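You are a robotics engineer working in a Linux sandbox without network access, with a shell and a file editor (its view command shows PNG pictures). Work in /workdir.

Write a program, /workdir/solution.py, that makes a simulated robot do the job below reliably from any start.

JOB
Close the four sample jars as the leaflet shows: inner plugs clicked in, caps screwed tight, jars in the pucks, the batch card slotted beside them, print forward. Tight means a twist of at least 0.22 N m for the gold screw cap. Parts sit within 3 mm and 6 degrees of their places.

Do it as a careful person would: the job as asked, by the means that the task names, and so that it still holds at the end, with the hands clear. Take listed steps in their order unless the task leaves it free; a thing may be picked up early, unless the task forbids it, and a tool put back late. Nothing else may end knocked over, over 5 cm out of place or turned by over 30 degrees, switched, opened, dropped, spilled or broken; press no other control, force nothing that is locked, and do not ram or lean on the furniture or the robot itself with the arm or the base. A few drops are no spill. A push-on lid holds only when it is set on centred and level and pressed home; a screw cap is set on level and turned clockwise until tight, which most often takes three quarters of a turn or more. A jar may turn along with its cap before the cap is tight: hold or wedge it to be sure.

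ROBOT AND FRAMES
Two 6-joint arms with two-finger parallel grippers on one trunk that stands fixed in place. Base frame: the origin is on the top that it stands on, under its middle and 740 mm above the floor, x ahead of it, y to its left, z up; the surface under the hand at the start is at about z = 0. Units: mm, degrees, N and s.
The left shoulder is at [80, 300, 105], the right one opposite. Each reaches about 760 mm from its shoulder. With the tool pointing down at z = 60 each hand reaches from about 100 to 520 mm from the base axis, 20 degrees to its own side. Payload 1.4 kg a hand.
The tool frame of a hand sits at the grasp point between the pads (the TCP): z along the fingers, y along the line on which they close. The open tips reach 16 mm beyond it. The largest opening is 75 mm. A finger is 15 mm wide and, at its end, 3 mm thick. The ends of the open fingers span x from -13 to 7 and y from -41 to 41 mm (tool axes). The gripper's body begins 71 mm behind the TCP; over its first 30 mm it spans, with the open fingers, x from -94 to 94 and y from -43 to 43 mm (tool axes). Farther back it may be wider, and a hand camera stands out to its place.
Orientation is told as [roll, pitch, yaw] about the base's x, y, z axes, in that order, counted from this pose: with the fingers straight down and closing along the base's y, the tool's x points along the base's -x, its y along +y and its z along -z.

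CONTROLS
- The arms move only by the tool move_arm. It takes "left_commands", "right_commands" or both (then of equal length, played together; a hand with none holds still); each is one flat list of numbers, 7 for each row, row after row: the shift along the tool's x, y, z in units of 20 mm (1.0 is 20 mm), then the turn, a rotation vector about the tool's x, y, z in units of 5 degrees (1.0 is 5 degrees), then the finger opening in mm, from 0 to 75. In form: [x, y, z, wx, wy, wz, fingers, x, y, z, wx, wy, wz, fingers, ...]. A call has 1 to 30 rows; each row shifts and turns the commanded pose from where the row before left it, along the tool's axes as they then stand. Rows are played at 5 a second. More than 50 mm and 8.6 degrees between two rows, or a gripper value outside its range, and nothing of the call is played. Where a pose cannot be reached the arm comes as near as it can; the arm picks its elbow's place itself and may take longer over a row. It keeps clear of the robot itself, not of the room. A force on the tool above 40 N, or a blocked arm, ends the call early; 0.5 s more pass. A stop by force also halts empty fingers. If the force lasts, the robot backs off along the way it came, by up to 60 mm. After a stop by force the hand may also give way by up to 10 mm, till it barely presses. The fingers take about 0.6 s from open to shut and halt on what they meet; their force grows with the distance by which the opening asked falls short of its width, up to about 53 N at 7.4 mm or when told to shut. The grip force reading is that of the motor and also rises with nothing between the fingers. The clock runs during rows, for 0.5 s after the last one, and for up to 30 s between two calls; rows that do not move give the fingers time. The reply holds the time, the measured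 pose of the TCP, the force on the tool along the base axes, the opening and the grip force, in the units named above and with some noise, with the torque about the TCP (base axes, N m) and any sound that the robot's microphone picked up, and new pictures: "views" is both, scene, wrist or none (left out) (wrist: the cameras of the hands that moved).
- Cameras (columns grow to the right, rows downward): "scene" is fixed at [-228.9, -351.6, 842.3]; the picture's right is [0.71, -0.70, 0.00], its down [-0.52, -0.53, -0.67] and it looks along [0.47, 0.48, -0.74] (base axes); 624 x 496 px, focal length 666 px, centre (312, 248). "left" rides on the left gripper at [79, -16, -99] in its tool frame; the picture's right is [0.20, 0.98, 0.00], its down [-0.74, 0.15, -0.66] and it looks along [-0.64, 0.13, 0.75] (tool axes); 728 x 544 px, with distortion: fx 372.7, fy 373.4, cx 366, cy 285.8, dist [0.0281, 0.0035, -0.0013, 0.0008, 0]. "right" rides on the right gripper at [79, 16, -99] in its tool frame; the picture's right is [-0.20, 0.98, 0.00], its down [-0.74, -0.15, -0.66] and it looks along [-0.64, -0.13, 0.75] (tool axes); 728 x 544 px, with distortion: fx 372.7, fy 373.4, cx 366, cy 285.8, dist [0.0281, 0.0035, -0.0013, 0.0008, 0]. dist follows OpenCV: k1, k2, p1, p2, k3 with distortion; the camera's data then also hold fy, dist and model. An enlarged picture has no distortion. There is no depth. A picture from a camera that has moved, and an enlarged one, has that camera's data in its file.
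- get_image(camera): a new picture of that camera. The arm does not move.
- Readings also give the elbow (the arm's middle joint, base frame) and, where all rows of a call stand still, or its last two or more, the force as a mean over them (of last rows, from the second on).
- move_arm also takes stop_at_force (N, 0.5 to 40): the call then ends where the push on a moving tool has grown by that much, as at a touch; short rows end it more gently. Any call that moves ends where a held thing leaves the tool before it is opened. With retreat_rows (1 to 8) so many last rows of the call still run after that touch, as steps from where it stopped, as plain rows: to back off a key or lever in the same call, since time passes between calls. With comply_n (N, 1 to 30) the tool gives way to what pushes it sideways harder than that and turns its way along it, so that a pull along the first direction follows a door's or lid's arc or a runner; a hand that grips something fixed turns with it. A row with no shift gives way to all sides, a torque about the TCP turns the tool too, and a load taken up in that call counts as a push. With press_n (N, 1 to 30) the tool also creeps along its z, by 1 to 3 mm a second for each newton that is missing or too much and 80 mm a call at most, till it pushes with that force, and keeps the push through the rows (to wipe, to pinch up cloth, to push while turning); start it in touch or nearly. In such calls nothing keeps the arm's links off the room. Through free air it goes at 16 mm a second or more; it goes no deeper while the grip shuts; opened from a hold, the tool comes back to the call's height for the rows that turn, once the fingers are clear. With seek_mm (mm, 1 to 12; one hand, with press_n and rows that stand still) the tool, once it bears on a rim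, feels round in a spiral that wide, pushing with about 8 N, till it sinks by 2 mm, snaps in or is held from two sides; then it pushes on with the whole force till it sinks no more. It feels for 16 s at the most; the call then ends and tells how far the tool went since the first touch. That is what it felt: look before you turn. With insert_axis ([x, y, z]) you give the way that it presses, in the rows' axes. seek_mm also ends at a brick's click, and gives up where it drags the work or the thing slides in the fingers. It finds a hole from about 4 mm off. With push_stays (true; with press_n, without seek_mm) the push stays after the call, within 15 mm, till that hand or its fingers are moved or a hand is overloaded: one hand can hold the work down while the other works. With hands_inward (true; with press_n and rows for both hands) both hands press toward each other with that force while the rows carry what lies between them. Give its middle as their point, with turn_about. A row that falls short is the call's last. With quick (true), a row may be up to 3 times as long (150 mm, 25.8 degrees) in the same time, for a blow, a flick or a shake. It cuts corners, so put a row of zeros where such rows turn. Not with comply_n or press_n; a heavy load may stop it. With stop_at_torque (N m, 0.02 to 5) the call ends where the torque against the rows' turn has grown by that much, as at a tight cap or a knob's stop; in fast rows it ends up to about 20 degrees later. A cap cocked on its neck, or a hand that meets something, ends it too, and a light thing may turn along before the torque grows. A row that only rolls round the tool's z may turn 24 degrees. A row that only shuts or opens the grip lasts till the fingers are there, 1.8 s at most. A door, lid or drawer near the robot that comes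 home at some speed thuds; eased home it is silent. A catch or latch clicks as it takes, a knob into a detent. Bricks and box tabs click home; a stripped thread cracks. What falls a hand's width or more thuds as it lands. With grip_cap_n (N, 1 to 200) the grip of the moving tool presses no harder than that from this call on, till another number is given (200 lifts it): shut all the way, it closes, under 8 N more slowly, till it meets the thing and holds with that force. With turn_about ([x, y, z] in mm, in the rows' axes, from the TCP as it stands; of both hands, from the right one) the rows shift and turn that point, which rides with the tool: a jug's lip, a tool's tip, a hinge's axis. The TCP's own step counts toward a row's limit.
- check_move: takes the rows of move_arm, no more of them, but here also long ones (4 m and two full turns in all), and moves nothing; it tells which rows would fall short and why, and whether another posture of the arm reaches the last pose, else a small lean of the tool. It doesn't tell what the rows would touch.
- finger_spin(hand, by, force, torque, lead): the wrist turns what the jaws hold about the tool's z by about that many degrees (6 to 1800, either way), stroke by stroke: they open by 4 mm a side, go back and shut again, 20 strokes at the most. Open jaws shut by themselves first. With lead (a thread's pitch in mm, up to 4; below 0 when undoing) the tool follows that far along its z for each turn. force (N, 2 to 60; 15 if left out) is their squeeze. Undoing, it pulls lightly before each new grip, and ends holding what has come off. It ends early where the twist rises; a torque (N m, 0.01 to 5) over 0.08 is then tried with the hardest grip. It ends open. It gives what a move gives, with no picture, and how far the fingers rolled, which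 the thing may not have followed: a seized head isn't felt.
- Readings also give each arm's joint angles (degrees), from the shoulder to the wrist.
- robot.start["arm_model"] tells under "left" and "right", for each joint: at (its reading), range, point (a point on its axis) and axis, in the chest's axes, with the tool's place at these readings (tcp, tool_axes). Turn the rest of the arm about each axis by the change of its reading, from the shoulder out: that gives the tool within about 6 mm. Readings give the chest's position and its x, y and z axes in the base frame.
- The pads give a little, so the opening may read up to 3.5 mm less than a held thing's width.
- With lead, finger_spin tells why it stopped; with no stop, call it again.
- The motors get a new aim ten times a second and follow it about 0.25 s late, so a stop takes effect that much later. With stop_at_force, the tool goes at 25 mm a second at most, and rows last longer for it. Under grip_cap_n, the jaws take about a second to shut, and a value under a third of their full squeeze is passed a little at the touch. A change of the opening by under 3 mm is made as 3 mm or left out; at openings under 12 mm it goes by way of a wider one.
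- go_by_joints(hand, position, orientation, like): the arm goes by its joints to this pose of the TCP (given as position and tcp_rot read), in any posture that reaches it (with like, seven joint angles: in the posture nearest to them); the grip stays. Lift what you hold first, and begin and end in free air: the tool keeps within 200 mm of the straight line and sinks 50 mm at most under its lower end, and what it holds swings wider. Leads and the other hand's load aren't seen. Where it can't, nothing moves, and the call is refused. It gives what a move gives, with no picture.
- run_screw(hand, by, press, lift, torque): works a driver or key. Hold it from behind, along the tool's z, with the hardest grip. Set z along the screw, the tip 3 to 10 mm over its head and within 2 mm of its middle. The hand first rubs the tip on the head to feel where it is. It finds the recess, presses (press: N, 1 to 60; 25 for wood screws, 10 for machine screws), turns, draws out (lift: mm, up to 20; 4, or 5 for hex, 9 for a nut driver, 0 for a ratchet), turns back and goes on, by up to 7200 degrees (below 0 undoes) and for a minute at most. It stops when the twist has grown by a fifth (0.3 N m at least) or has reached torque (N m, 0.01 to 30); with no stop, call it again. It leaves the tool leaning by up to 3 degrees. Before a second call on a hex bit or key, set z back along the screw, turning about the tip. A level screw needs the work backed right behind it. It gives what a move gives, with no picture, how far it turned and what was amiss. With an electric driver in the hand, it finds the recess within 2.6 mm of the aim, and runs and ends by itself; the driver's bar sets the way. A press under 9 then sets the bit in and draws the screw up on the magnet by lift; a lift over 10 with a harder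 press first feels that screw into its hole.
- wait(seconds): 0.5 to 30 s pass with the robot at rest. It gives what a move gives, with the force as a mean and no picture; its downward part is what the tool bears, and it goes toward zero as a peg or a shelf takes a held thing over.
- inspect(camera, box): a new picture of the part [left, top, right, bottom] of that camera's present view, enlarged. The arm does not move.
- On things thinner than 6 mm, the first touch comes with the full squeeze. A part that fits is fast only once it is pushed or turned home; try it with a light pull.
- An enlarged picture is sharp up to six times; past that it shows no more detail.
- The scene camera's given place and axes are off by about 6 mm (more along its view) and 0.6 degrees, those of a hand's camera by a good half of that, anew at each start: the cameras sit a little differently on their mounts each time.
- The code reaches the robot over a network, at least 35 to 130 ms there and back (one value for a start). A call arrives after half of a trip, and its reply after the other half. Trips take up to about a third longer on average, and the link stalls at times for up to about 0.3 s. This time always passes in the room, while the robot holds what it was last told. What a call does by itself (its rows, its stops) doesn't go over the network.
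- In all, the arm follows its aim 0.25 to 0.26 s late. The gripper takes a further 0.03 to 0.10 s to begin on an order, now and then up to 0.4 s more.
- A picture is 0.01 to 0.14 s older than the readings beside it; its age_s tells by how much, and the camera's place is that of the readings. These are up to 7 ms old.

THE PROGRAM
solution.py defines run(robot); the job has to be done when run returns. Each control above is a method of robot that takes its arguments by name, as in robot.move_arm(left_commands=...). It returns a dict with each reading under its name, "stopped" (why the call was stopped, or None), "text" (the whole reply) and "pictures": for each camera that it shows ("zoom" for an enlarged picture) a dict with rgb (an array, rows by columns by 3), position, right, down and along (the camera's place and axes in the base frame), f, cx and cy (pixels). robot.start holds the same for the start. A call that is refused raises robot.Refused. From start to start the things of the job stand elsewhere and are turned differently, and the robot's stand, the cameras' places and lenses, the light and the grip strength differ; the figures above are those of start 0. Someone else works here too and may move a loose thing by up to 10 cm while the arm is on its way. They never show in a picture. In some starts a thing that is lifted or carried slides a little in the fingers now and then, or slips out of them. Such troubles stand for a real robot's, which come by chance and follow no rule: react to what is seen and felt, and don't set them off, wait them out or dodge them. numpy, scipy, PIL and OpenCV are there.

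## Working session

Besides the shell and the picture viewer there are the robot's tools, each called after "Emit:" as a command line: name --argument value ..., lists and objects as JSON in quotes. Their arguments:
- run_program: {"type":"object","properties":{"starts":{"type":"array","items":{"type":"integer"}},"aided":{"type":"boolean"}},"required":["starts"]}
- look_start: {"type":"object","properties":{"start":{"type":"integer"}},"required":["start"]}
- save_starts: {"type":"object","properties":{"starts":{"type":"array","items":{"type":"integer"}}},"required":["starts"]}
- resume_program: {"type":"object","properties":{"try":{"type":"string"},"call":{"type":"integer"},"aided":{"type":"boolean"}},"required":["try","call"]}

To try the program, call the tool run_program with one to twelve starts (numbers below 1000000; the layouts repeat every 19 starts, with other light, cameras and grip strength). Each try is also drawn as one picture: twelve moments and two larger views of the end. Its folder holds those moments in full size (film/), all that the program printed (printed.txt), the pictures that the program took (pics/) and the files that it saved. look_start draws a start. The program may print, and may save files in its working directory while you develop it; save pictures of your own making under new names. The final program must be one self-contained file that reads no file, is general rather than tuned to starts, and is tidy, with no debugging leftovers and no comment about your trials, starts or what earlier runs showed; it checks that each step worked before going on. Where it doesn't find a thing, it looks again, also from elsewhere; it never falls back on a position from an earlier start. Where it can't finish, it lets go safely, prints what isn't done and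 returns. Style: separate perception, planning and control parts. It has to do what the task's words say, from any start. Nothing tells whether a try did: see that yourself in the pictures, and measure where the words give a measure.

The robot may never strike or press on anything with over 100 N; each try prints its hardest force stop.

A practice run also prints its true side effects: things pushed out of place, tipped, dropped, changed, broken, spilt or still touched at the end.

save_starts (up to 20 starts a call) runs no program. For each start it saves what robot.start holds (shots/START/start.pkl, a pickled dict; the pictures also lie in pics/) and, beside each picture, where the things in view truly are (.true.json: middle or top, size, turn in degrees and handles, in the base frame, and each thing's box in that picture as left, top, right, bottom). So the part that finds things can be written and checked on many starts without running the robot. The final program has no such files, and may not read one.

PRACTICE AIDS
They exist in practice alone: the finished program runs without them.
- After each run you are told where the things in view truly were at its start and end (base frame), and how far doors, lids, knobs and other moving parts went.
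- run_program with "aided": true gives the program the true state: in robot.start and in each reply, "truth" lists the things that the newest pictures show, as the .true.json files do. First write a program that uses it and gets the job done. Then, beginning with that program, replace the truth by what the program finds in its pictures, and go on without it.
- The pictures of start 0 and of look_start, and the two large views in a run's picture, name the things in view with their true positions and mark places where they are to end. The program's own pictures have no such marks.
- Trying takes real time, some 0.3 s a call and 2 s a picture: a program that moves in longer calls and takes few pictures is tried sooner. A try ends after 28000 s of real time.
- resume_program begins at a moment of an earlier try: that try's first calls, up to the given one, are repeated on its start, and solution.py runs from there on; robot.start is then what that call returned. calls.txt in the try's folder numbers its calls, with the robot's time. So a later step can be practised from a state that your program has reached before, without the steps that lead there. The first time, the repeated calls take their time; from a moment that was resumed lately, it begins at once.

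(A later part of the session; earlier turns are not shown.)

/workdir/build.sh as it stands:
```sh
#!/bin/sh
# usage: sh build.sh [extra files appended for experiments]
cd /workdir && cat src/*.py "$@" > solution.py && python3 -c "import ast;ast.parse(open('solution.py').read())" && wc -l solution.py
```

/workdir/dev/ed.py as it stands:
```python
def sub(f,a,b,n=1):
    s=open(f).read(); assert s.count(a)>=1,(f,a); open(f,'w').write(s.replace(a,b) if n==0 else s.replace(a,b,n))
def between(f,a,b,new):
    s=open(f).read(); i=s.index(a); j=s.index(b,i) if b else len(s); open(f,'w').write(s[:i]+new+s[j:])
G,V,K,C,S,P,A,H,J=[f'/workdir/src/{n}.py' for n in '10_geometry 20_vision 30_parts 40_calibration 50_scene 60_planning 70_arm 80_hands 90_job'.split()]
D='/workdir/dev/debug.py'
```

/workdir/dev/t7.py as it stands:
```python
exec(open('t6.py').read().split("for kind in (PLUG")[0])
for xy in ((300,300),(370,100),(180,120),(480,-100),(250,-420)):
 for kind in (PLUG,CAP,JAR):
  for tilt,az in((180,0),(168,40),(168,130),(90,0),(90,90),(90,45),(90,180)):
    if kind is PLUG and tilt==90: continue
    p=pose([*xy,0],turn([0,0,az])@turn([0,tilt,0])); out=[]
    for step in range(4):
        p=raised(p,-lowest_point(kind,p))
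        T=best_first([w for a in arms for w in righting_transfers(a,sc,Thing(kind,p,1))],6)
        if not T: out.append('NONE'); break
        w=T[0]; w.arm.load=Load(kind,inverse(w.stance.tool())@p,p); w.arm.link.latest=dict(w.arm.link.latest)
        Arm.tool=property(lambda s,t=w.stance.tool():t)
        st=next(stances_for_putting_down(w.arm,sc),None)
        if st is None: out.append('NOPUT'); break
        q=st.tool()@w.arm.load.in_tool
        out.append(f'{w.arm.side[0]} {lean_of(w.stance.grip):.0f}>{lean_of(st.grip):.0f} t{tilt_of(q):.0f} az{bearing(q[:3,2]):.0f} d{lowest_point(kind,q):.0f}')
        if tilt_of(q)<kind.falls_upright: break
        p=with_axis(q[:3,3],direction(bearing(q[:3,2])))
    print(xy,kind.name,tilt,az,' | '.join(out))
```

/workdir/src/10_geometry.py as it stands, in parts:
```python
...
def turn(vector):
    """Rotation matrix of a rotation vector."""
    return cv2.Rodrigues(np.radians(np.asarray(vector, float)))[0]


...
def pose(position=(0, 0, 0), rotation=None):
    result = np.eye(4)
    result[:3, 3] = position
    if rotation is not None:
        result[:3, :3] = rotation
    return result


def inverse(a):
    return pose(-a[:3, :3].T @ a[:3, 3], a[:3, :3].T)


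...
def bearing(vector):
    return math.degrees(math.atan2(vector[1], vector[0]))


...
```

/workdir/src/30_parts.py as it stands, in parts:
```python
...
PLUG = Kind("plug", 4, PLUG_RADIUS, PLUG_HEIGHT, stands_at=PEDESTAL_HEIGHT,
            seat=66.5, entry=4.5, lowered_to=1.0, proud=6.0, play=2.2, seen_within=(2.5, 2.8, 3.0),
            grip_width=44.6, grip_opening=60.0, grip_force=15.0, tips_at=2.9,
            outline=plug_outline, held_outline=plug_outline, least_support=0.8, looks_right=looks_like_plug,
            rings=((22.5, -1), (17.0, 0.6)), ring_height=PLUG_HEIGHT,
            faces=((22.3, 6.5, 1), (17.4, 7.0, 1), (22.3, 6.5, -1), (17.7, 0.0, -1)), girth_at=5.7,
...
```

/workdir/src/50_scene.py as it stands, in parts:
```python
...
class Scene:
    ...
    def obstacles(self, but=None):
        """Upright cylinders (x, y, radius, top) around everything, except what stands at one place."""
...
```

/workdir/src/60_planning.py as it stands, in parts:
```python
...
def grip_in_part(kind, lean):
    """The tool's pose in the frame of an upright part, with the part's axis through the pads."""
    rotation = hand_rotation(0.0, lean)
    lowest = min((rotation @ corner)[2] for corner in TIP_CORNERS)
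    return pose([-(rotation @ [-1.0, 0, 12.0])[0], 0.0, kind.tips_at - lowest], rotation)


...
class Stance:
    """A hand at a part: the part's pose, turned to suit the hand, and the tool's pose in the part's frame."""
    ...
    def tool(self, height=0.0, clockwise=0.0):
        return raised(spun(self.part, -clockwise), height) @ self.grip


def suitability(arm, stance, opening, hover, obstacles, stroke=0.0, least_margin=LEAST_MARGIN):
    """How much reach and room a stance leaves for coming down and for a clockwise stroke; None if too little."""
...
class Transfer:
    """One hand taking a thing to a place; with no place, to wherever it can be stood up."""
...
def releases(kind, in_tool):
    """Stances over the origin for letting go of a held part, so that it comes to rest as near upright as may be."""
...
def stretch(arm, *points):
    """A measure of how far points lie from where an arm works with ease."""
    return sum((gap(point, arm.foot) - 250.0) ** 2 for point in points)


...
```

```bash
cd /workdir/dev; cat > e1.py <<'EOF'
from ed import *
between(P,"        rests_at = 0.0 if tilt < kind.falls_upright else 90.0","            merit = -rests_at",'''        rests_at = 0.0 if tilt < kind.falls_upright else 180.0 if kind is PLUG or tilt > 135.0 else 90.0
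        if drop < kind.may_drop and (rests_at == 0.0 or abs(tilt - rests_at) < 15.0):
''')
between(P,"    headings = range(0, 360, 20) if","    obstacles, transfers = scene.obstacles(but=thing.position)","")
between(P,"    for lean in range(-48, 49, 6):\n        for heading in headings:","def free_spots",'''    for lean, heading in itertools.product(range(-48, 49, 6), bearing(axis) + np.arange(0.0, 360.0, 15.0)):
        upright = pose([girth[0], girth[1], tips - kind.tips_at], turn([0, 0, heading]))
        stance, askew = Stance(0.0, upright, grip_in_part(kind, lean)), abs(axis @ upright[:3, 1])
        merit = suitability(arm, stance, kind.grip_opening, 2 * kind.radius, obstacles) if askew < 0.27 else None
        for release in [] if merit is None else releases(kind, inverse(stance.tool()) @ thing.pose)[:1]:
            merit += release.merit - 60.0 * askew - stretch(arm, girth) / 3e4
            transfers.append(Transfer(merit, arm, thing, stance, None))
    return transfers


''')
EOF
python3 e1.py; sed -i 's/for xy in (.*:/for xy in ((300,300),(370,100),(480,-100)):/; s/p=with_axis(q\[:3,3\],direction(bearing(q\[:3,2\])))/p=with_axis(q[:3,3],direction(bearing(q[:3,2])) if tilt_of(q)<135 else -UP)/' t7.py; time python3 t7.py
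```

```text
(300, 300) plug 180 0 l 42>-60 t78 az90 d32
(300, 300) plug 168 40 l 30>-63 t79 az81 d36
(300, 300) plug 168 130 l 42>-48 t78 az87 d8
(300, 300) cap 180 0 l -36>51 t93 az75 d0 | l -6>51 t33 az20 d3
(300, 300) cap 168 40 l 42>-48 t102 az90 d2 | l -24>48 t18 az20 d0
(300, 300) cap 168 130 l -30>48 t90 az75 d0 | l -6>51 t33 az20 d3
(300, 300) cap 90 0 l -6>51 t33 az15 d3
(300, 300) cap 90 90 l -36>45 t9 az20 d0
(300, 300) cap 90 45 l -18>48 t28 az-18 d0
(300, 300) cap 90 180 l 18>-42 t30 az90 d0
(300, 300) jar 180 0 l -42>48 t90 az75 d-0 | l -24>48 t23 az-21 d0
(300, 300) jar 168 40 l -48>51 t93 az75 d0 | l -24>48 t23 az-21 d0
(300, 300) jar 168 130 l -36>42 t90 az-90 d-0 | l -42>45 t3 az10 d-0
(300, 300) jar 90 0 l 12>12 t90 az-90 d-0 | l -42>45 t3 az10 d-0
(300, 300) jar 90 90 l -36>45 t9 az20 d-0
(300, 300) jar 90 45 l 12>12 t90 az-90 d0 | l -42>45 t3 az10 d-0
(300, 300) jar 90 180 l 24>-42 t24 az90 d0
(370, 100) plug 180 0 l 42>-60 t78 az-124 d32
(370, 100) plug 168 40 l 24>-66 t78 az-124 d42
(370, 100) plug 168 130 l 42>-48 t78 az-127 d8
(370, 100) cap 180 0 l 42>-45 t93 az-124 d0 | l -36>45 t9 az-25 d-0
(370, 100) cap 168 40 l 18>-48 t102 az-124 d1 | l -36>45 t9 az-25 d-0
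(370, 100) cap 168 130 l 36>-45 t93 az-134 d0 | l -36>45 t9 az-25 d-0
(370, 100) cap 90 0 l 24>24 t90 az-139 d0 | l -36>45 t9 az-25 d0
(370, 100) cap 90 90 l 24>-42 t24 az-124 d0
(370, 100) cap 90 45 l 24>-42 t24 az-124 d0
(370, 100) cap 90 180 l 42>-39 t9 az87 d-0
(370, 100) jar 180 0 l -42>48 t90 az-109 d0 | l -36>45 t9 az-25 d-0
(370, 100) jar 168 40 l -42>51 t99 az-109 d0 | l -36>45 t9 az-25 d0
(370, 100) jar 168 130 l 42>-42 t90 az-179 d0 | l -42>45 t3 az-25 d-0
(370, 100) jar 90 0 l 18>18 t90 az-139 d-0 | l -36>45 t9 az-25 d-0
(370, 100) jar 90 90 l 12>12 t90 az146 d0 | l 24>-42 t24 az-124 d0
(370, 100) jar 90 45 l 30>-42 t18 az62 d0
(370, 100) jar 90 180 l 42>-39 t9 az107 d-0
(480, -100) plug 180 0 r 42>-60 t78 az114 d32
(480, -100) plug 168 40 l 42>-51 t79 az-154 d14
(480, -100) plug 168 130 l 42>-51 t79 az-136 d14
(480, -100) cap 180 0 r -36>51 t93 az99 d0 | r -30>45 t15 az9 d0
(480, -100) cap 168 40 r 42>-48 t102 az129 d2 | r -36>45 t9 az9 d0
(480, -100) cap 168 130 r -36>51 t103 az92 d-0 | l 48>-39 t3 az-175 d1
(480, -100) cap 90 0 r 18>18 t90 az-81 d0 | r -42>45 t3 az4 d-0
(480, -100) cap 90 90 l 42>-39 t9 az-175 d-0
(480, -100) cap 90 45 r 42>42 t90 az114 d0 | r -36>45 t9 az9 d-0
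(480, -100) cap 90 180 r 42>-39 t9 az144 d-0
(480, -100) jar 180 0 r -42>48 t90 az114 d0 | r -30>48 t12 az9 d-0
(480, -100) jar 168 40 r 48>-45 t99 az144 d0 | r 48>-39 t3 az144 d-0
(480, -100) jar 168 130 r -42>36 t90 az-66 d-0 | r -42>45 t3 az4 d-0
(480, -100) jar 90 0 NONE
(480, -100) jar 90 90 l 48>-39 t3 az-175 d0
(480, -100) jar 90 45 r 36>36 t90 az-66 d0 | r -42>45 t3 az4 d-0
(480, -100) jar 90 180 r 42>-39 t9 az144 d-0
real	1m30.195s
user	1m30.300s
sys	0m0.048s
```

```bash
cd /workdir; sh build.sh dev/debug.py dev/x_drop.py
```

```text
2421 solution.py
```

Emit:
run_program --starts '[100,101,102,103]' --aided true

```text
start 100: the program ran to its end; ended at 751 s after 569 calls; force stops 0; side effects: none; picture: runs/051_start100/film.png
truly, at the start (base frame, mm): sample jar middle [201.0, 360.0, 21.0], turned -113.0 degrees; sample jar middle [342.0, 305.0, 21.0], turned 46.0 degrees; sample jar middle [224.0, 206.0, 21.0], turned -101.0 degrees; sample jar middle [301.0, 146.0, 21.0], turned 1.0 degrees; batch card middle [500.0, -28.0, 47.0], turned -115.0 degrees; white inner plug middle [224.0, 517.0, 24.0], turned -82.0 degrees; gold screw cap middle [216.0, 55.0, 11.0], turned 166.0 degrees; white inner plug middle [234.0, 452.0, 24.0], turned -82.0 degrees; gold screw cap middle [222.0, -83.0, 11.0], turned -132.0 degrees; white inner plug middle [290.0, 526.0, 24.0], turned -82.0 degrees; gold screw cap middle [330.0, 38.0, 11.0], turned -89.0 degrees; white inner plug middle [299.0, 461.0, 24.0], turned -82.0 degrees; gold screw cap middle [314.0, -104.0, 11.0], turned 172.0 degrees; leaflet middle [659.0, 280.0, 133.0], turned -110.0 degrees; plug board middle [262.0, 489.0, 10.0], turned -82.0 degrees; card stand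 middle [500.0, -28.0, 14.0], turned -115.0 degrees
truly, at the end (base frame, mm): sample jar middle [419.0, 248.0, 51.0], turned 120.0 degrees; sample jar middle [420.0, 164.0, 51.0], turned -11.0 degrees; sample jar middle [421.0, 332.0, 51.0], turned -48.0 degrees; batch card middle [500.0, -28.0, 47.0], turned -115.0 degrees; gold screw cap middle [419.0, 416.0, 71.0], turned -131.0 degrees; gold screw cap middle [419.0, 248.0, 70.0], turned -118.0 degrees; gold screw cap middle [421.0, 332.0, 71.0], turned -100.0 degrees; gold screw cap middle [420.0, 164.0, 71.0], turned 179.0 degrees; plug board middle [262.0, 489.0, 10.0], turned -82.0 degrees

start 101: the program ran to its end; ended at 781 s after 590 calls; force stops 0; side effects: none; picture: runs/051_start101/film.png
truly, at the start (base frame, mm): sample jar middle [197.0, 430.0, 21.0], turned -33.0 degrees; sample jar middle [347.0, 325.0, 21.0], turned 60.0 degrees; sample jar middle [167.0, 280.0, 21.0], turned -165.0 degrees; sample jar middle [302.0, 211.0, 21.0], turned -10.0 degrees; batch card middle [429.0, -45.0, 47.0], turned -80.0 degrees; white inner plug middle [297.0, 617.0, 24.0], turned -110.0 degrees; gold screw cap middle [123.0, 176.0, 11.0], turned 46.0 degrees; white inner plug middle [275.0, 554.0, 24.0], turned -110.0 degrees; gold screw cap middle [213.0, -1.0, 11.0], turned -84.0 degrees; white inner plug middle [360.0, 594.0, 24.0], turned -110.0 degrees; gold screw cap middle [229.0, 133.0, 11.0], turned -86.0 degrees; white inner plug middle [337.0, 532.0, 24.0], turned -110.0 degrees; gold screw cap middle [312.0, 20.0, 11.0], turned -120.0 degrees; leaflet middle [640.0, 380.0, 133.0], turned -96.0 degrees; card stand middle [429.0, -45.0, 14.0], turned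 -80.0 degrees; plug board middle [316.0, 575.0, 10.0], turned -110.0 degrees
truly, at the end (base frame, mm): sample jar middle [420.0, 382.0, 51.0], turned -45.0 degrees; sample jar middle [419.0, 298.0, 51.0], turned 94.0 degrees; sample jar middle [419.0, 215.0, 51.0], turned 76.0 degrees; sample jar middle [419.0, 466.0, 51.0], turned 41.0 degrees; gold screw cap middle [419.0, 215.0, 70.0], turned 47.0 degrees; gold screw cap middle [420.0, 382.0, 70.0], turned -38.0 degrees; gold screw cap middle [419.0, 466.0, 70.0], turned -176.0 degrees; gold screw cap middle [419.0, 298.0, 70.0], turned -117.0 degrees; plug board middle [316.0, 575.0, 10.0], turned -110.0 degrees

start 102: the program ran to its end; ended at 1324 s after 735 calls; force stops 0; side effects: none; picture: runs/051_start102/film.png
truly, at the start (base frame, mm): sample jar middle [259.0, 249.0, 21.0], turned -90.0 degrees; sample jar middle [338.0, 312.0, 21.0], turned -58.0 degrees; sample jar middle [207.0, 338.0, 21.0], turned 15.0 degrees; sample jar middle [333.0, 142.0, 21.0], turned -53.0 degrees; batch card middle [437.0, -64.0, 47.0], turned -100.0 degrees; white inner plug middle [249.0, 530.0, 24.0], turned -88.0 degrees; gold screw cap middle [106.0, 86.0, 11.0], turned -99.0 degrees; white inner plug middle [252.0, 464.0, 24.0], turned -88.0 degrees; gold screw cap middle [203.0, 49.0, 11.0], turned -43.0 degrees; white inner plug middle [315.0, 532.0, 24.0], turned -88.0 degrees; white inner plug middle [317.0, 466.0, 24.0], turned -88.0 degrees; gold screw cap middle [266.0, -69.0, 11.0], turned 102.0 degrees; plug board middle [283.0, 498.0, 10.0], turned -88.0 degrees; card stand middle [437.0, -64.0, 14.0], turned -100.0 degrees; leaflet middle [661.0, 231.0,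 133.0], turned -84.0 degrees
truly, at the end (base frame, mm): sample jar middle [420.0, 417.0, 51.0], turned -31.0 degrees; sample jar middle [314.0, 354.0, 27.0], turned -61.0 degrees; sample jar middle [201.0, 335.0, 21.0], turned 6.0 degrees; sample jar middle [421.0, 332.0, 51.0], turned 14.0 degrees; batch card middle [437.0, -64.0, 47.0], turned -100.0 degrees; gold screw cap middle [421.0, 332.0, 70.0], turned -91.0 degrees; gold screw cap middle [420.0, 417.0, 70.0], turned 5.0 degrees; white inner plug middle [315.0, 532.0, 24.0], turned -88.0 degrees; gold screw cap middle [310.0, 51.0, 11.0], turned -90.0 degrees; white inner plug middle [317.0, 466.0, 24.0], turned -88.0 degrees; plug board middle [283.0, 498.0, 10.0], turned -88.0 degrees

start 103: the program ran to its end; ended at 1450 s after 883 calls; force stops 0; side effects: sj cap3 is still touched; picture: runs/051_start103/film.png
truly, at the start (base frame, mm): sample jar middle [121.0, 81.0, 21.0], turned -60.0 degrees; sample jar middle [240.0, 110.0, 21.0], turned -93.0 degrees; sample jar middle [112.0, -8.0, 21.0], turned -103.0 degrees; sample jar middle [226.0, -71.0, 21.0], turned 3.0 degrees; batch card middle [384.0, -273.0, 47.0], turned -69.0 degrees; white inner plug middle [200.0, 343.0, 24.0], turned -103.0 degrees; gold screw cap middle [75.0, -136.0, 11.0], turned -92.0 degrees; white inner plug middle [185.0, 279.0, 24.0], turned -103.0 degrees; gold screw cap middle [151.0, -327.0, 11.0], turned 88.0 degrees; white inner plug middle [264.0, 329.0, 24.0], turned -103.0 degrees; gold screw cap middle [228.0, -165.0, 11.0], turned -88.0 degrees; white inner plug middle [250.0, 264.0, 24.0], turned -103.0 degrees; gold screw cap middle [237.0, -312.0, 11.0], turned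 169.0 degrees; card stand middle [384.0, -273.0, 14.0], turned -69.0 degrees; plug board middle [225.0, 304.0, 10.0], turned -103.0 degrees; leaflet middle [570.0, 114.0, 133.0], turned -82.0 degrees
truly, at the end (base frame, mm): sample jar middle [369.0, 217.0, 51.0], turned -42.0 degrees; sample jar middle [370.0, 132.0, 51.0], turned -111.0 degrees; sample jar middle [371.0, -37.0, 51.0], turned -46.0 degrees; sample jar middle [281.0, 41.0, 21.0], turned -9.0 degrees; batch card middle [384.0, -273.0, 47.0], turned -69.0 degrees; gold screw cap middle [370.0, 132.0, 71.0], turned -132.0 degrees; white inner plug middle [371.0, -37.0, 70.0], turned -171.0 degrees; gold screw cap middle [369.0, 217.0, 70.0], turned -160.0 degrees; gold screw cap middle [439.0, 196.0, 24.0], turned -92.0 degrees; gold screw cap middle [214.0, 448.0, 159.0], turned -116.0 degrees; plug board middle [225.0, 304.0, 10.0], turned -103.0 degrees; card stand middle [384.0, -273.0, 14.0], turned -69.0 degrees
```

```bash
cd /workdir/runs; for s in 100 101 102 103; do echo "=== $s"; grep -E "DROP|PRINT|searched|let go|PLAN.*None|Traceback|Error|confirm_fallen|grip w.*" 051_start$s/dev.txt | grep -v "grip w" | grep -v "tight at" | cut -c1-230; done | head -230
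```

```text
=== 100
[170 #115] DROP jar row 3 held [385.2 240.   89.7] -> [([283.0, 283.0, 21.0], [0.0, 41.0], 0, '')]
[170 #115] PRINT the jar of puck 4: the left arm lost the jar
[180 #123] searched jar missing 0 [284. 278.  20.]t0 [0, 1, 2]
[229 #165] DROP plug row 9 held [366.5 461.   81.4] -> [([360.0, 495.0, 7.0], [0.0, 14.0], 172, '')]
[229 #165] PRINT the plug of puck 1: the left arm lost the plug
[238 #173]   confirm_fallen True 0.83/120 [358.5 491.2   9. ] t172 T[360, 495]z[0.0, 14.0]t172y143
[238 #173] searched plug missing 0 [233. 446.  24.]t0 [298. 456.  24.]t0 [288. 522.  24.]t0 [358. 491.   9.]t172 []
[238 #174] PLAN left plug [358.1 491.5  12.4] -> None merit -47.8 lean 42 grip [-8.8  0.  19.5] heading 15 
[259 #183] PRINT the plug of puck 1: the left arm lost the plug
[272 #191]   confirm_fallen False 0.60/87 [241.8 308.2   7.1] t167 T[241, 314]z[0.0, 7.0]t0y94
[275 #194]   confirm_fallen False 0.62/89 [241.8 308.2   7.1] t167 T[241, 314]z[0.0, 7.0]t0y94
[282 #197]   confirm_fallen False 0.68/98 [241.8 308.2   7.1] t167 T[241, 314]z[0.0, 7.0]t0y94
[286 #200] searched plug missing 0 [233. 446.  24.]t0 [298. 456.  24.]t0 [288. 522.  24.]t0 [242. 309.   4.]t0 []
[355 #256] DROP plug row 9 held [407.9 368.7  88.5] -> [([326.0, 289.0, 4.0], [0.0, 7.0], 0, '')]
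[355 #256] PRINT the plug of puck 2: the left arm lost the plug
[371 #267] searched plug missing 0 [298. 456.  24.]t0 [242. 309.   4.]t0 [327. 284.   4.]t0 [0]
[433 #315] DROP plug row 10 held [348.7 277.3  88.5] -> [([315.0, 303.0, 4.0], [0.0, 7.0], 0, '')]
[433 #315] PRINT the plug of puck 3: the left arm lost the plug
[438 #320] searched plug missing 0 [242. 309.   4.]t0 [316. 298.   3.]t0 [0, 1]
[502 #368] DROP plug row 13 held [423.3 161.8  90. ] -> [([335.0, 207.0, 4.0], [0.0, 7.0], 0, '')]
[502 #368] PRINT the plug of puck 4: the left arm lost the plug
[512 #376] searched plug missing 0 [336. 203.   4.]t0 [0, 1, 2]
[597 #441] DROP cap row 2 held [251.5  67.1  86.3] -> [([218.0, 56.0, 11.0], [0.0, 21.0], 0, '')]
[597 #441] PRINT the cap of puck 1: the left arm lost the cap
[602 #446] searched cap missing 0 [332.  34.  10.]t0 [225. -88.  10.]t0 [ 317. -109.   10.]t0 [220.  51.  10.]t0 []
=== 101
[315 #229] DROP plug row 5 held [393.4 498.4  84.9] -> [([353.0, 538.0, 21.0], [2.0, 40.0], 37, '')]
[315 #229] PRINT the plug of puck 3: the left arm lost the plug
[324 #237]   confirm_fallen True 0.86/120 [365.2 536.7  20.7] t37 T[353, 538]z[2.0, 40.0]t37y-142
[324 #237] searched plug missing 0 [375. 593.  24.]t0 [365. 537.  21.]t37 [0, 1]
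[324 #238] PLAN left plug [363.2 536.1  17.9] -> None merit 4.5 lean 0 grip [-1.   0.  19.9] heading -20 
[327 #240]   confirm_fallen True 0.77/107 [364.6 536.   22. ] t37 T[353, 538]z[2.0, 40.0]t37y-142
[344 #250]   let go tilt 0 low 4.3 at [270.9 439. ] hand tilt 36 [-0.2, 0.4, 5.2]
[351 #256] searched plug missing 0 [375. 593.  24.]t0 [272. 440.   3.]t0 [0, 1]
[358 #261] searched plug missing 0 [375. 593.  24.]t0 [215. 410.   4.]t0 [0, 1]
[358 #261] PRINT the plug of puck 3: a plug was no longer where it had been seen
[428 #315] DROP plug row 11 held [447.9 321.3  87.7] -> [([512.0, 516.0, 4.0], [0.0, 7.0], 180, '')]
[428 #315] PRINT the plug of puck 4: the left arm lost the plug
[439 #324]   confirm_fallen True 0.94/123 [523.7 510.2   4. ] t179 T[512, 516]z[0.0, 7.0]t180y120
[439 #324] searched plug missing 0 [524. 510.   4.]t179 [0, 1, 2]
[439 #325] PLAN left plug [523.7 510.2   7.5] -> None merit -37.8 lean 42 grip [-8.8  0.  19.5] heading -70 
[457 #337] PRINT the plug of puck 4: the fingers shut to 0.0 mm, which is no plug
[468 #345]   confirm_fallen True 0.94/122 [542.7 499.4   3.6] t179 T[530, 508]z[0.0, 7.0]t180y112
[468 #345] searched plug missing 0 [543. 499.   4.]t179 [0, 1, 2]
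[468 #346] PLAN left plug [542.6 499.3   7.1] -> None merit -36.6 lean 42 grip [-8.8  0.  19.5] heading 57 
[494 #367]   let go tilt 79 low 33.1 at [290.  360.3] hand tilt 60 [1.0, 0.0, 0.4]
[504 #373] searched plug missing 0 [285. 393.   4.]t0 [0, 1, 2]
[571 #423] DROP cap row 15 held [424.9 363.8  97.7] -> [([296.0, 407.0, 11.0], [0.0, 21.0], 0, '')]
[571 #423] PRINT the cap of puck 1: the left arm lost the cap
[580 #431] searched cap missing 0 [122. 183.  10.]t0 [206.   3.  10.]t0 [305.  19.  10.]t0 [304. 407.  10.]t0 []
[702 #524] DROP cap row 9 held [318.3 157.7 103.3] -> [([263.0, 162.0, 11.0], [0.0, 21.0], 0, '')]
[702 #524] PRINT the cap of puck 4: the left arm lost the cap
[710 #532]   confirm_fallen True 0.78/112 [259.7 163.9  16.6] t21 T[263, 162]z[0.0, 21.0]t0y64
[710 #532] searched cap missing 0 [260. 164.  17.]t21 [0, 1, 2]
[710 #533] PLAN left cap [262.4 161.4   6.8] -> None merit 13.1 lean 24 grip [-5.8  0.  23. ] heading -7 
[716 #535]   confirm_fallen False 0.50/68 [259.7 163.9  16.6] t21 T[263, 162]z[0.0, 21.0]t0y64
[734 #550]   let go tilt 0 low 13.5 at [269.3 159.1] hand tilt 4 [0.2, -0.1, 16.7]
[741 #558] searched cap missing 0 [274. 156.  10.]t0 [0, 1, 2]
=== 102
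[89 #43] DROP jar row 3 held [402.9 383.5  64.3] -> [([314.0, 354.0, 27.0], [-8.0, 62.0], 90, '')]
[89 #43] PRINT the jar of puck 1: the left arm lost the jar
[120 #63] searched jar missing 1 [209. 341.  20.]t0 [334. 145.  20.]t0 [260. 252.  20.]t0 []
[148 #81]   confirm_fallen False 0.45/54 [321.2 164.5  35.9] t141 
[152 #84]   confirm_fallen False 0.19/24 [321.2 164.5  35.9] t141 
[157 #87]   confirm_fallen True 0.70/74 [327.5 157.8  39.8] t143 T[333, 142]z[0.0, 41.0]t0y-53
[157 #87] searched jar missing 0 [209. 341.  20.]t0 [334. 145.  20.]t0 [260. 252.  20.]t0 [327. 158.  40.]t143 []
[157 #88] PLAN left jar [327.  170.2  56.1] -> None merit -79.8 lean -6 grip [ 0.3  0.  34. ] heading -62 
[161 #90]   confirm_fallen True 0.80/85 [329.8 151.   34.4] t150 T[333, 142]z[0.0, 41.0]t0y-53
[179 #102]   let go tilt 92 low 7.4 at [254.6 136. ] hand tilt 52 [-0.1, -0.7, 1.9]
[186 #108] searched jar missing 0 [209. 341.  20.]t0 [334. 145.  20.]t0 [260. 252.  20.]t0 [329. 112.  20.]t0 []
[238 #151] DROP jar row 0 held [235.5 342.7  64.1] -> [([314.0, 354.0, 27.0], [-8.0, 62.0], 90, ''), ([201.0, 335.0, 21.0], [0.0, 41.0], 0, '')]
[238 #151] PRINT the jar of puck 2: the left arm lost the jar
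[243 #156] searched jar missing 0 [334. 145.  20.]t0 [329. 112.  20.]t0 [203. 338.  20.]t0 [0]
[309 #203] searched jar missing 1 [203. 338.  20.]t0 [0, 1]
[309 #203] PRINT the jar of puck 3: a jar was no longer where it had been seen
[343 #226]   confirm_fallen False 0.39/50 [309.4 358.6  34.9] t130 T[314, 354]z[-8.0, 62.0]t90y-61
[347 #229]   confirm_fallen False 0.17/26 [309.4 358.6  34.9] t130 T[314, 354]z[-8.0, 62.0]t90y-61
[353 #232]   confirm_fallen False 0.46/58 [309.4 358.6  34.9] t130 T[314, 354]z[-8.0, 62.0]t90y-61
[365 #241]   confirm_fallen False 0.56/64 [403.9 332.8  63.4] t157 T[419, 332]z[30.0, 71.0]t0y23
[369 #244]   confirm_fallen False 0.38/47 [403.9 332.8  63.4] t157 T[419, 332]z[30.0, 71.0]t0y23
[375 #247]   confirm_fallen False 0.45/55 [403.9 332.8  63.4] t157 T[419, 332]z[30.0, 71.0]t0y23
[402 #263]   confirm_fallen False 0.56/64 [229.9 -94.1  77.4] t173 
[418 #268]   confirm_fallen False 0.07/8 [192.1  19.4  43.8] t174 
[422 #271]   confirm_fallen False 0.10/13 [192.1  19.4  43.8] t174 
[427 #274]   confirm_fallen False 0.12/12 [192.1  19.4  43.8] t174 
[453 #286]   confirm_fallen True 0.88/105 [251.6 -79.   50.5] t179 
[453 #286] searched jar missing 0 [203. 338.  20.]t0 [252. -79.  50.]t179 [0, 1]
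[453 #287] PLAN right jar [251.6 -78.7  71. ] -> None merit -78.9 lean -48 grip [ 8.2  0.  34.8] heading -129 
[467 #290]   confirm_fallen False 0.33/36 [251.6 -79.   50.5] t179 
[476 #295] PRINT the jar of puck 3: the fingers shut to 0.0 mm, which is no jar
[504 #306]   confirm_fallen False 0.11/13 [200.3  23.9  40.9] t174 
[508 #309]   confirm_fallen False 0.12/14 [200.3  23.9  40.9] t174 
[513 #312]   confirm_fallen False 0.12/14 [200.3  23.9  40.9] t174 
[533 #321]   confirm_fallen True 0.71/86 [255.1 -77.5  41.3] t178 
[533 #321] searched jar missing 0 [203. 338.  20.]t0 [255. -78.  41.]t178 [0, 1]
[533 #322] PLAN right jar [255.8 -77.2  61.7] -> None merit -79.1 lean -48 grip [ 8.2  0.  34.8] heading 141 
[548 #325]   confirm_fallen True 0.95/106 [261.4 -73.5  43.5] t178 
[558 #331] PRINT the jar of puck 3: the fingers shut to 0.0 mm, which is no jar
[586 #342]   confirm_fallen False 0.10/12 [199.4  23.8  40.9] t174 
[589 #345]   confirm_fallen False 0.13/16 [199.4  23.8  40.9] t174 
[594 #348]   confirm_fallen False 0.16/18 [199.4  23.8  40.9] t174 
[615 #357]   confirm_fallen True 0.88/107 [253.1 -79.3  50.9] t179 
[615 #357] searched jar missing 0 [203. 338.  20.]t0 [253. -79.  51.]t179 [0, 1]
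[615 #358] PLAN right jar [253.2 -78.9  71.4] -> None merit -79.4 lean -48 grip [ 8.2  0.  34.8] heading -117 
[627 #360]   confirm_fallen False 0.30/34 [253.1 -79.3  50.9] t179 
[636 #365] PRINT the jar of puck 3: the fingers shut to 0.0 mm, which is no jar
[662 #375]   confirm_fallen False 0.13/15 [199.5  22.8  40.3] t174 
[666 #378]   confirm_fallen False 0.16/19 [199.5  22.8  40.3] t174 
[671 #381]   confirm_fallen False 0.11/12 [199.5  22.8  40.3] t174 
[692 #390]   confirm_fallen False 0.59/70 [265.  -73.1  36.5] t140 
[695 #393]   confirm_fallen False 0.52/57 [265.  -73.1  36.5] t140 
[700 #396]   confirm_fallen False 0.42/52 [265.  -73.1  36.5] t140 
[716 #403]   confirm_fallen False 0.07/8 [285.7  35.3  49.9] t176 
[720 #406]   confirm_fallen True 0.71/88 [284.   45.5  45.4] t180 
[720 #406] searched jar missing 0 [203. 338.  20.]t0 [284.  46.  45.]t180 [0, 1]
[720 #407] PLAN left jar [283.9  45.5  65.9] -> None merit -78.8 lean -48 grip [ 8.2  0.  34.8] heading -126 
[732 #409]   confirm_fallen False 0.47/49 [284.   45.5  45.4] t180 
[741 #414] PRINT the jar of puck 4: the fingers shut to 0.0 mm, which is no jar
[778 #435] searched jar missing 1 [203. 338.  20.]t0 [0, 1]
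[863 #478]   confirm_fallen False 0.13/16 [193.   19.8  42.6] t175 
[867 #481]   confirm_fallen False 0.10/13 [193.   19.8  42.6] t175 
[872 #484]   confirm_fallen False 0.12/14 [193.   19.8  42.6] t175 
[898 #496]   confirm_fallen True 0.87/104 [251.9 -79.1  49.3] t179 
[898 #496] searched jar missing 0 [203. 338.  20.]t0 [252. -79.  49.]t179 [0, 1]
[898 #497] PLAN right jar [252.  -78.9  69.8] -> None merit -78.9 lean -48 grip [ 8.2  0.  34.8] heading -106 
[908 #499]   confirm_fallen False 0.23/22 [251.9 -79.1  49.3] t179 
[917 #504] PRINT the jar of puck 4: the fingers shut to 0.0 mm, which is no jar
[941 #514]   confirm_fallen False 0.13/14 [199.6  23.2  39.7] t174 
[945 #517]   confirm_fallen False 0.14/17 [199.6  23.2  39.7] t174 
[950 #520]   confirm_fallen False 0.14/15 [199.6  23.2  39.7] t174 
[970 #529]   confirm_fallen True 0.75/91 [255.1 -77.4  40.3] t178 
[970 #529] searched jar missing 0 [203. 338.  20.]t0 [255. -77.  40.]t178 [0, 1]
[970 #530] PLAN right jar [255.8 -77.   60.8] -> None merit -79.7 lean -48 grip [ 8.2  0.  34.8] heading 128 
[984 #533]   confirm_fallen False 0.55/57 [255.1 -77.4  40.3] t178 
[995 #540] PRINT the jar of puck 4: the fingers shut to 0.0 mm, which is no jar
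[1022 #551]   confirm_fallen False 0.10/12 [198.6  23.4  40.2] t175 
[1026 #554]   confirm_fallen False 0.13/16 [198.6  23.4  40.2] t175 
[1031 #557]   confirm_fallen False 0.13/15 [198.6  23.4  40.2] t175 
[1051 #566]   confirm_fallen True 0.91/109 [253.3 -79.4  50.3] t179 
[1051 #566] searched jar missing 0 [203. 338.  20.]t0 [253. -79.  50.]t179 [0, 1]
[1051 #567] PLAN right jar [253.3 -79.   70.8] -> None merit -79.6 lean -48 grip [ 8.2  0.  34.8] heading 107 
[1064 #569]   confirm_fallen True 1.00/112 [258.6 -70.3  44.7] t178 
[1074 #575] PRINT the jar of puck 4: the fingers shut to 0.0 mm, which is no jar
[1097 #584]   confirm_fallen False 0.06/7 [292.9  28.3  38.1] t174 
[1101 #587]   confirm_fallen False 0.20/24 [292.9  28.3  38.1] t174 
[1106 #590]   confirm_fallen False 0.12/15 [292.9  28.3  38.1] t174 
[1110 #593]   confirm_fallen False 0.09/11 [200.   24.9  39.4] t175 
[1113 #596]   confirm_fallen False 0.13/16 [200.   24.9  39.4] t175 
[1119 #599]   confirm_fallen False 0.16/18 [200.   24.9  39.4] t175 
[1139 #608]   confirm_fallen True 0.69/84 [255.9 -78.2  42.1] t178 
[1139 #608] searched jar missing 0 [203. 338.  20.]t0 [256. -78.  42.]t178 [0, 1]
[1168 #629] DROP plug row 0 held [422.6 419.7  79.9] -> [([421.0, 417.0, 71.0], [67.0, 74.0], 0, 'rack')]
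[1168 #629] PRINT the plug of puck 1: the left arm lost the plug
[1176 #637]   confirm_fallen True 0.94/131 [423.3 419.6  71.4] t0 T[421, 417]z[67.0, 74.0]t0y-106
[1176 #637] searched plug missing 0 [320. 469.  24.]t0 [318. 536.  24.]t0 [252. 534.  24.]t0 [0]
[1216 #664] DROP plug row 0 held [422.4 335.8  78.3] -> [([419.0, 332.0, 71.0], [67.0, 74.0], 0, 'rack')]
[1216 #664] PRINT the plug of puck 2: the left arm lost the plug
[1225 #672]   confirm_fallen True 0.96/133 [422.3 334.2  70.5] t1 T[419, 332]z[67.0, 74.0]t0y-135
[1225 #672] searched plug missing 0 [320. 469.  24.]t0 [318. 536.  24.]t0 [0, 1]
[1324 #735] PRINT Not done: the jar of puck 3 (the fingers shut to 0.0 mm, which is no jar)
[1324 #735] PRINT Not done: the jar of puck 4 (the fingers shut to 0.0 mm, which is no jar)
=== 103
[232 #129] DROP jar row 14 held [375.5  46.7  58.4] -> [([370.0, 47.0, 51.0], [30.0, 71.0], 0, 'rack')]
[232 #129] PRINT the jar of puck 3: the right arm lost the jar
[251 #138]   confirm_fallen True 0.64/72 [362.8  50.9  68.1] t149 T[370, 47]z[30.0, 71.0]t0y27
[251 #138] searched jar missing 0 [121. -20.  20.]t0 [363.  51.  68.]t149 [0, 1]
[258 #140] PLAN right jar [356.9  59.6  85.7] -> None merit -77.8 lean -48 grip [ 8.2  0.  34.8] heading -106 
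[264 #142]   confirm_fallen False 0.37/45 [362.8  50.9  68.1] t149 T[370, 47]z[30.0, 71.0]t0y27
[278 #152] PRINT the jar of puck 3: the fingers shut to 0.0 mm, which is no jar
[297 #162]   confirm_fallen True 0.90/129 [375.6  46.8  50.5] t0 T[369, 48]z[30.0, 71.0]t0y27
[297 #162] searched jar missing 0 [121. -20.  20.]t0 [0, 1, 2]
[334 #185] DROP jar row 1 held [379.3 -37.6  43.2] -> [([370.0, -35.0, 51.0], [30.0, 71.0], 0, 'rack')]
[334 #185] PRINT the jar of puck 4: the right arm lost the jar
[345 #195]   confirm_fallen True 0.90/129 [379.4 -36.2  50.3] t0 T[370, -35]z[30.0, 71.0]t0y-55
[345 #195] searched jar missing 0  [0, 1, 2, 3]
[474 #290] DROP plug row 6 held [310.8 261.5 105.7] -> [([270.0, 308.0, 20.0], [1.0, 39.0], 31, '')]
[474 #290] PRINT the plug of puck 3: the left arm lost the plug
[482 #298]   confirm_fallen True 0.94/130 [266.  303.3  20.1] t30 T[270, 308]z[1.0, 39.0]t31y-123
[482 #298] searched plug missing 0 [183. 270.  24.]t0 [266. 303.  20.]t30 [0, 1]
[482 #299] PLAN left plug [265.4 305.   17. ] -> None merit 11.6 lean 18 grip [-4.7  0.  20.9] heading 107 
[490 #301]   confirm_fallen True 0.95/132 [264.2 303.3  20.1] t29 T[270, 308]z[1.0, 39.0]t31y-123
[509 #314]   let go tilt 1 low 1.0 at [292.2 421.2] hand tilt 12 [0.8, -0.6, 0.1]
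[515 #320] searched plug missing 0 [183. 270.  24.]t0 [295. 421.   3.]t0 [0, 1]
[588 #374] DROP plug row 1 held [219.7 249.1  85.6] -> [([187.0, 276.0, 24.0], [20.0, 27.0], 0, '')]
[588 #374] PRINT the plug of puck 4: the left arm lost the plug
[593 #379] searched plug missing 0 [184. 268.  24.]t0 [0, 1, 2]
[692 #435] DROP cap row 17 held [369.4 213.5  92.9] -> [([75.0, -136.0, 11.0], [0.0, 21.0], 0, ''), ([151.0, -327.0, 11.0], [0.0, 21.0], 0, ''), ([439.0, 196.0, 24.0], [-2.0, 50.0], 147, ''), ([237.0, -312.0, 11.0], [0.0, 21.0], 0
[692 #435] PRINT the cap of puck 1: the left arm lost the cap
[701 #443]   confirm_fallen False 0.48/65 [385.5 213.2  49.9] t57 
[705 #446]   confirm_fallen False 0.32/44 [385.5 213.2  49.9] t57 
[711 #449]   confirm_fallen False 0.31/42 [385.5 213.2  49.9] t57 
[726 #458]   confirm_fallen False 0.38/51 [439.7 197.2  22.9] t99 T[439, 196]z[-2.0, 50.0]t147y-92
[730 #461]   confirm_fallen False 0.39/53 [439.7 197.2  22.9] t99 T[439, 196]z[-2.0, 50.0]t147y-92
[735 #464]   confirm_fallen False 0.38/52 [439.7 197.2  22.9] t99 T[439, 196]z[-2.0, 50.0]t147y-92
[751 #473] searched cap missing 1 [  89. -149.   10.]t0 [ 257. -318.   10.]t0 [ 171. -336.   10.]t0 []
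[775 #484]   confirm_fallen False 0.15/20 [ 240.5 -256.9   41. ] t6 
[778 #487]   confirm_fallen False 0.09/12 [ 240.5 -256.9   41. ] t6 
[785 #490]   confirm_fallen False 0.14/19 [ 240.5 -256.9   41. ] t6 
[792 #493]   confirm_fallen False 0.16/22 [  92.9 -110.    40.5] t6 
[795 #496]   confirm_fallen False 0.15/20 [  92.9 -110.    40.5] t6 
[802 #499]   confirm_fallen False 0.14/19 [  92.9 -110.    40.5] t6 
[840 #511]   confirm_fallen False 0.19/26 [  86.7 -127.6   22.3] t6 T[75, -136]z[0.0, 21.0]t0y-92
[844 #514]   confirm_fallen False 0.16/22 [  86.7 -127.6   22.3] t6 T[75, -136]z[0.0, 21.0]t0y-92
[851 #517]   confirm_fallen False 0.17/23 [  86.7 -127.6   22.3] t6 T[75, -136]z[0.0, 21.0]t0y-92
[946 #571] searched cap missing 1 [  89. -149.   10.]t0 [ 257. -318.   10.]t0 [ 171. -336.   10.]t0 []
[976 #594]   let go tilt 0 low 2.6 at [170.1 -19.6] hand tilt 31 [-0.8, -0.6, 0.5]
[1133 #697] DROP cap row 8 held [ 380.2 -152.1  114.8] -> [([439.0, 196.0, 24.0], [-2.0, 50.0], 147, ''), ([321.0, -317.0, 11.0], [0.0, 21.0], 0, '')]
[1133 #697] PRINT the cap of puck 3: the right arm lost the cap
[1168 #720]   confirm_fallen False 0.21/29 [ 328.6 -291.    29.1] t7 
[1171 #723]   confirm_fallen False 0.21/29 [ 328.6 -291.    29.1] t7 
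[1176 #726]   confirm_fallen False 0.45/61 [ 328.6 -291.    29.1] t7 
[1176 #726] searched cap missing 1 [ 341. -319.   10.]t0 [0, 1]
[1244 #770]   confirm_fallen False 0.45/61 [407.7  31.   45.4] t7 
[1248 #773]   confirm_fallen False 0.25/34 [407.7  31.   45.4] t7 
[1253 #776]   confirm_fallen False 0.26/35 [407.7  31.   45.4] t7 
[1273 #788]   confirm_fallen False 0.32/43 [349.1 165.3  92.6] t3 
[1276 #791]   confirm_fallen False 0.40/54 [349.1 165.3  92.6] t3 
[1282 #794]   confirm_fallen False 0.49/67 [349.1 165.3  92.6] t3 
[1327 #817]   confirm_fallen False 0.24/33 [365.2  27.7  83.7] t1 T[370, 48]z[60.0, 81.0]t0y131
[1331 #820]   confirm_fallen True 0.63/86 [362.3  39.4  83. ] t11 T[370, 48]z[60.0, 81.0]t0y131
[1331 #820] searched cap missing 0 [362.  39.  83.]t11 [0, 1, 2]
[1342 #822] PLAN right cap [363.2  41.1  72.6] -> None merit 12.2 lean 24 grip [-5.8  0.  23. ] heading 13 
[1349 #824]   confirm_fallen True 0.63/86 [367.9  37.6  76.6] t11 T[370, 48]z[60.0, 81.0]t0y131
[1366 #839] DROP cap row 10 held [305.4 -10.  112. ] -> [([439.0, 196.0, 24.0], [-2.0, 50.0], 147, ''), ([262.0, 21.0, 40.0], [30.0, 51.0], 0, '')]
[1366 #839] PRINT the cap of puck 4: the right arm lost the cap
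[1388 #849]   confirm_fallen True 0.95/129 [268.9  16.1  41.3] t1 T[262, 21]z[30.0, 51.0]t0y123
[1388 #849] searched cap missing 0 [269.  16.  41.]t1 [0, 1, 2]
[1388 #850] PLAN left cap [268.9  16.2  30.8] -> None merit 13.5 lean 12 grip [-3.5  0.  22.9] heading -23 
[1397 #852]   confirm_fallen True 0.82/111 [268.9  16.3  41.4] t0 T[262, 21]z[30.0, 51.0]t0y123
```

```bash
cd /workdir/runs; awk -F'[#\\]]' '$2>=690' 051_start103/dev.txt | grep -v "confirm_fallen False" | cut -c1-220 | head -120
```

```text
[1126 #691]   grip w 55.0 32.2
[1126 #691]   tips at 4.9
[1133 #697] DROP cap row 8 held [ 380.2 -152.1  114.8] -> [([439.0, 196.0, 24.0], [-2.0, 50.0], 147, ''), ([321.0, -317.0, 11.0], [0.0, 21.0], 0, '')]
[1133 #697] PRINT the cap of puck 3: the right arm lost the cap
[1133 #697]   RECOVER
[1138 #702]  strangers ['[ 341. -319.   10.]t0q0.77S T[321, -317]z[0.0, 21.0]t0y139']
[1142 #705]  strangers []
[1148 #708]  strangers []
[1152 #711]  strangers []
[1157 #714]  strangers []
[1163 #717]  strangers ['[ 329. -291.   29.]t7q0.48 ']
[1176 #726] searched cap missing 1 [ 341. -319.   10.]t0 [0, 1]
[1176 #727] PLAN right cap [ 341.1 -319.     0. ] -> [376.2  46.8  57.5] merit 11.4 lean 19 grip [-4.9  0.  23. ] heading 30 
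[1181 #729]   confirm cap True 0.93/126 R0.96/143 [ 341.1 -319.1    0. ] moved [ 0.1 -0.2  0. ] dz 0.0 T[321, -317]z[0.0, 21.0]t0y139
[1183 #731]   confirm cap True 0.91/124 R0.79/66 [ 342.1 -318.6    0. ] moved [0.9 0.5 0. ] dz -0.3 T[321, -317]z[0.0, 21.0]t0y139
[1189 #736]   grip w 54.8 37.0
[1189 #736]   tips at 5.4
[1195 #740]   held 0.75/122 [ 0.1  0.8 -0.3  0.4 -0.6 -0. ] R0.80/74 w 54.8 at [376.   45.7 102.9] t1 T[370, 47]z[92.0, 114.0]t0y-170
[1197 #742]   held 0.84/136 [ 0.  -0.3 -0.2 -0.5  0.2 -0. ] R0.71/65 w 54.8 at [377.4  45.1  91.7] t1 T[371, 46]z[81.0, 103.0]t1y-170
[1205 #750]   down [ 0.3  0.7  3.1 -0.2 -0.2 -0. ] [3.1, 2.6, 3.3]
[1210 #753]   turn 60 F7
[1214 #757]   seated cap 0.00/0 r0.00/0 None T[370, 48]z[60.0, 81.0]t0y131
[1228 #761]   seated cap 0.95/129 R0.84/244 [ 0.3  0.   2.6 -0.  -0.4 -0. ] T[370, 48]z[60.0, 81.0]t0y131
[1228 #761] == the cap of puck 4 real 855
[1232 #764]  strangers []
[1238 #767]  strangers ['[408.  31.  45.]t7q0.46 ']
[1258 #779]  strangers []
[1263 #782]  strangers []
[1268 #785]  strangers ['[349. 165.  93.]t3q0.49 ']
[1286 #797]  strangers []
[1292 #800]  strangers []
[1295 #803]  strangers []
[1300 #806]  strangers []
[1306 #809]  strangers []
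[1314 #813]  strangers ['[365.  28.  84.]t1q0.50 T[370, 48]z[60.0, 81.0]t0y131']
[1331 #820]   confirm_fallen True 0.63/86 [362.3  39.4  83. ] t11 T[370, 48]z[60.0, 81.0]t0y131
[1331 #820] searched cap missing 0 [362.  39.  83.]t11 [0, 1, 2]
[1342 #822] PLAN right cap [363.2  41.1  72.6] -> None merit 12.2 lean 24 grip [-5.8  0.  23. ] heading 13 
[1349 #824]   confirm_fallen True 0.63/86 [367.9  37.6  76.6] t11 T[370, 48]z[60.0, 81.0]t0y131
[1360 #833]   grip w 52.8 32.6
[1360 #833]   tips at 5.8
[1364 #836]    * stopped in row 6 (right hand): the held thing left the tool; the commanded pose is now the measured one
[1366 #839] DROP cap row 10 held [305.4 -10.  112. ] -> [([439.0, 196.0, 24.0], [-2.0, 50.0], 147, ''), ([262.0, 21.0, 40.0], [30.0, 51.0], 0, '')]
[1366 #839] PRINT the cap of puck 4: the right arm lost the cap
[1366 #839]   RECOVER
[1372 #844]  strangers ['[269.  15.  41.]t1q0.71 T[262, 21]z[30.0, 51.0]t0y123', '[386. 148.  72.]t114q0.54 T[370, 132]z[60.0, 81.0]t0y-132']
[1388 #849]   confirm_fallen True 0.95/129 [268.9  16.1  41.3] t1 T[262, 21]z[30.0, 51.0]t0y123
[1388 #849] searched cap missing 0 [269.  16.  41.]t1 [0, 1, 2]
[1388 #850] PLAN left cap [268.9  16.2  30.8] -> None merit 13.5 lean 12 grip [-3.5  0.  22.9] heading -23 
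[1397 #852]   confirm_fallen True 0.82/111 [268.9  16.3  41.4] t0 T[262, 21]z[30.0, 51.0]t0y123
[1403 #857]   grip w 54.8 36.2
[1403 #857]   tips at 2.9
[1410 #862] PRINT the cap of puck 4: something is in the way of the left hand
[1410 #862]   RECOVER
[1420 #869] PRINT the cap of puck 4: something is in the way of the left hand
[1420 #869]   RECOVER
[1433 #875] PRINT the cap of puck 4: something is in the way of the left hand
[1433 #875]   RECOVER
[1439 #878] == the batch card real 1026
[1450 #883] PRINT Not done: the cap of puck 4 (something is in the way of the left hand)
[1450 #883] END real 1036
```

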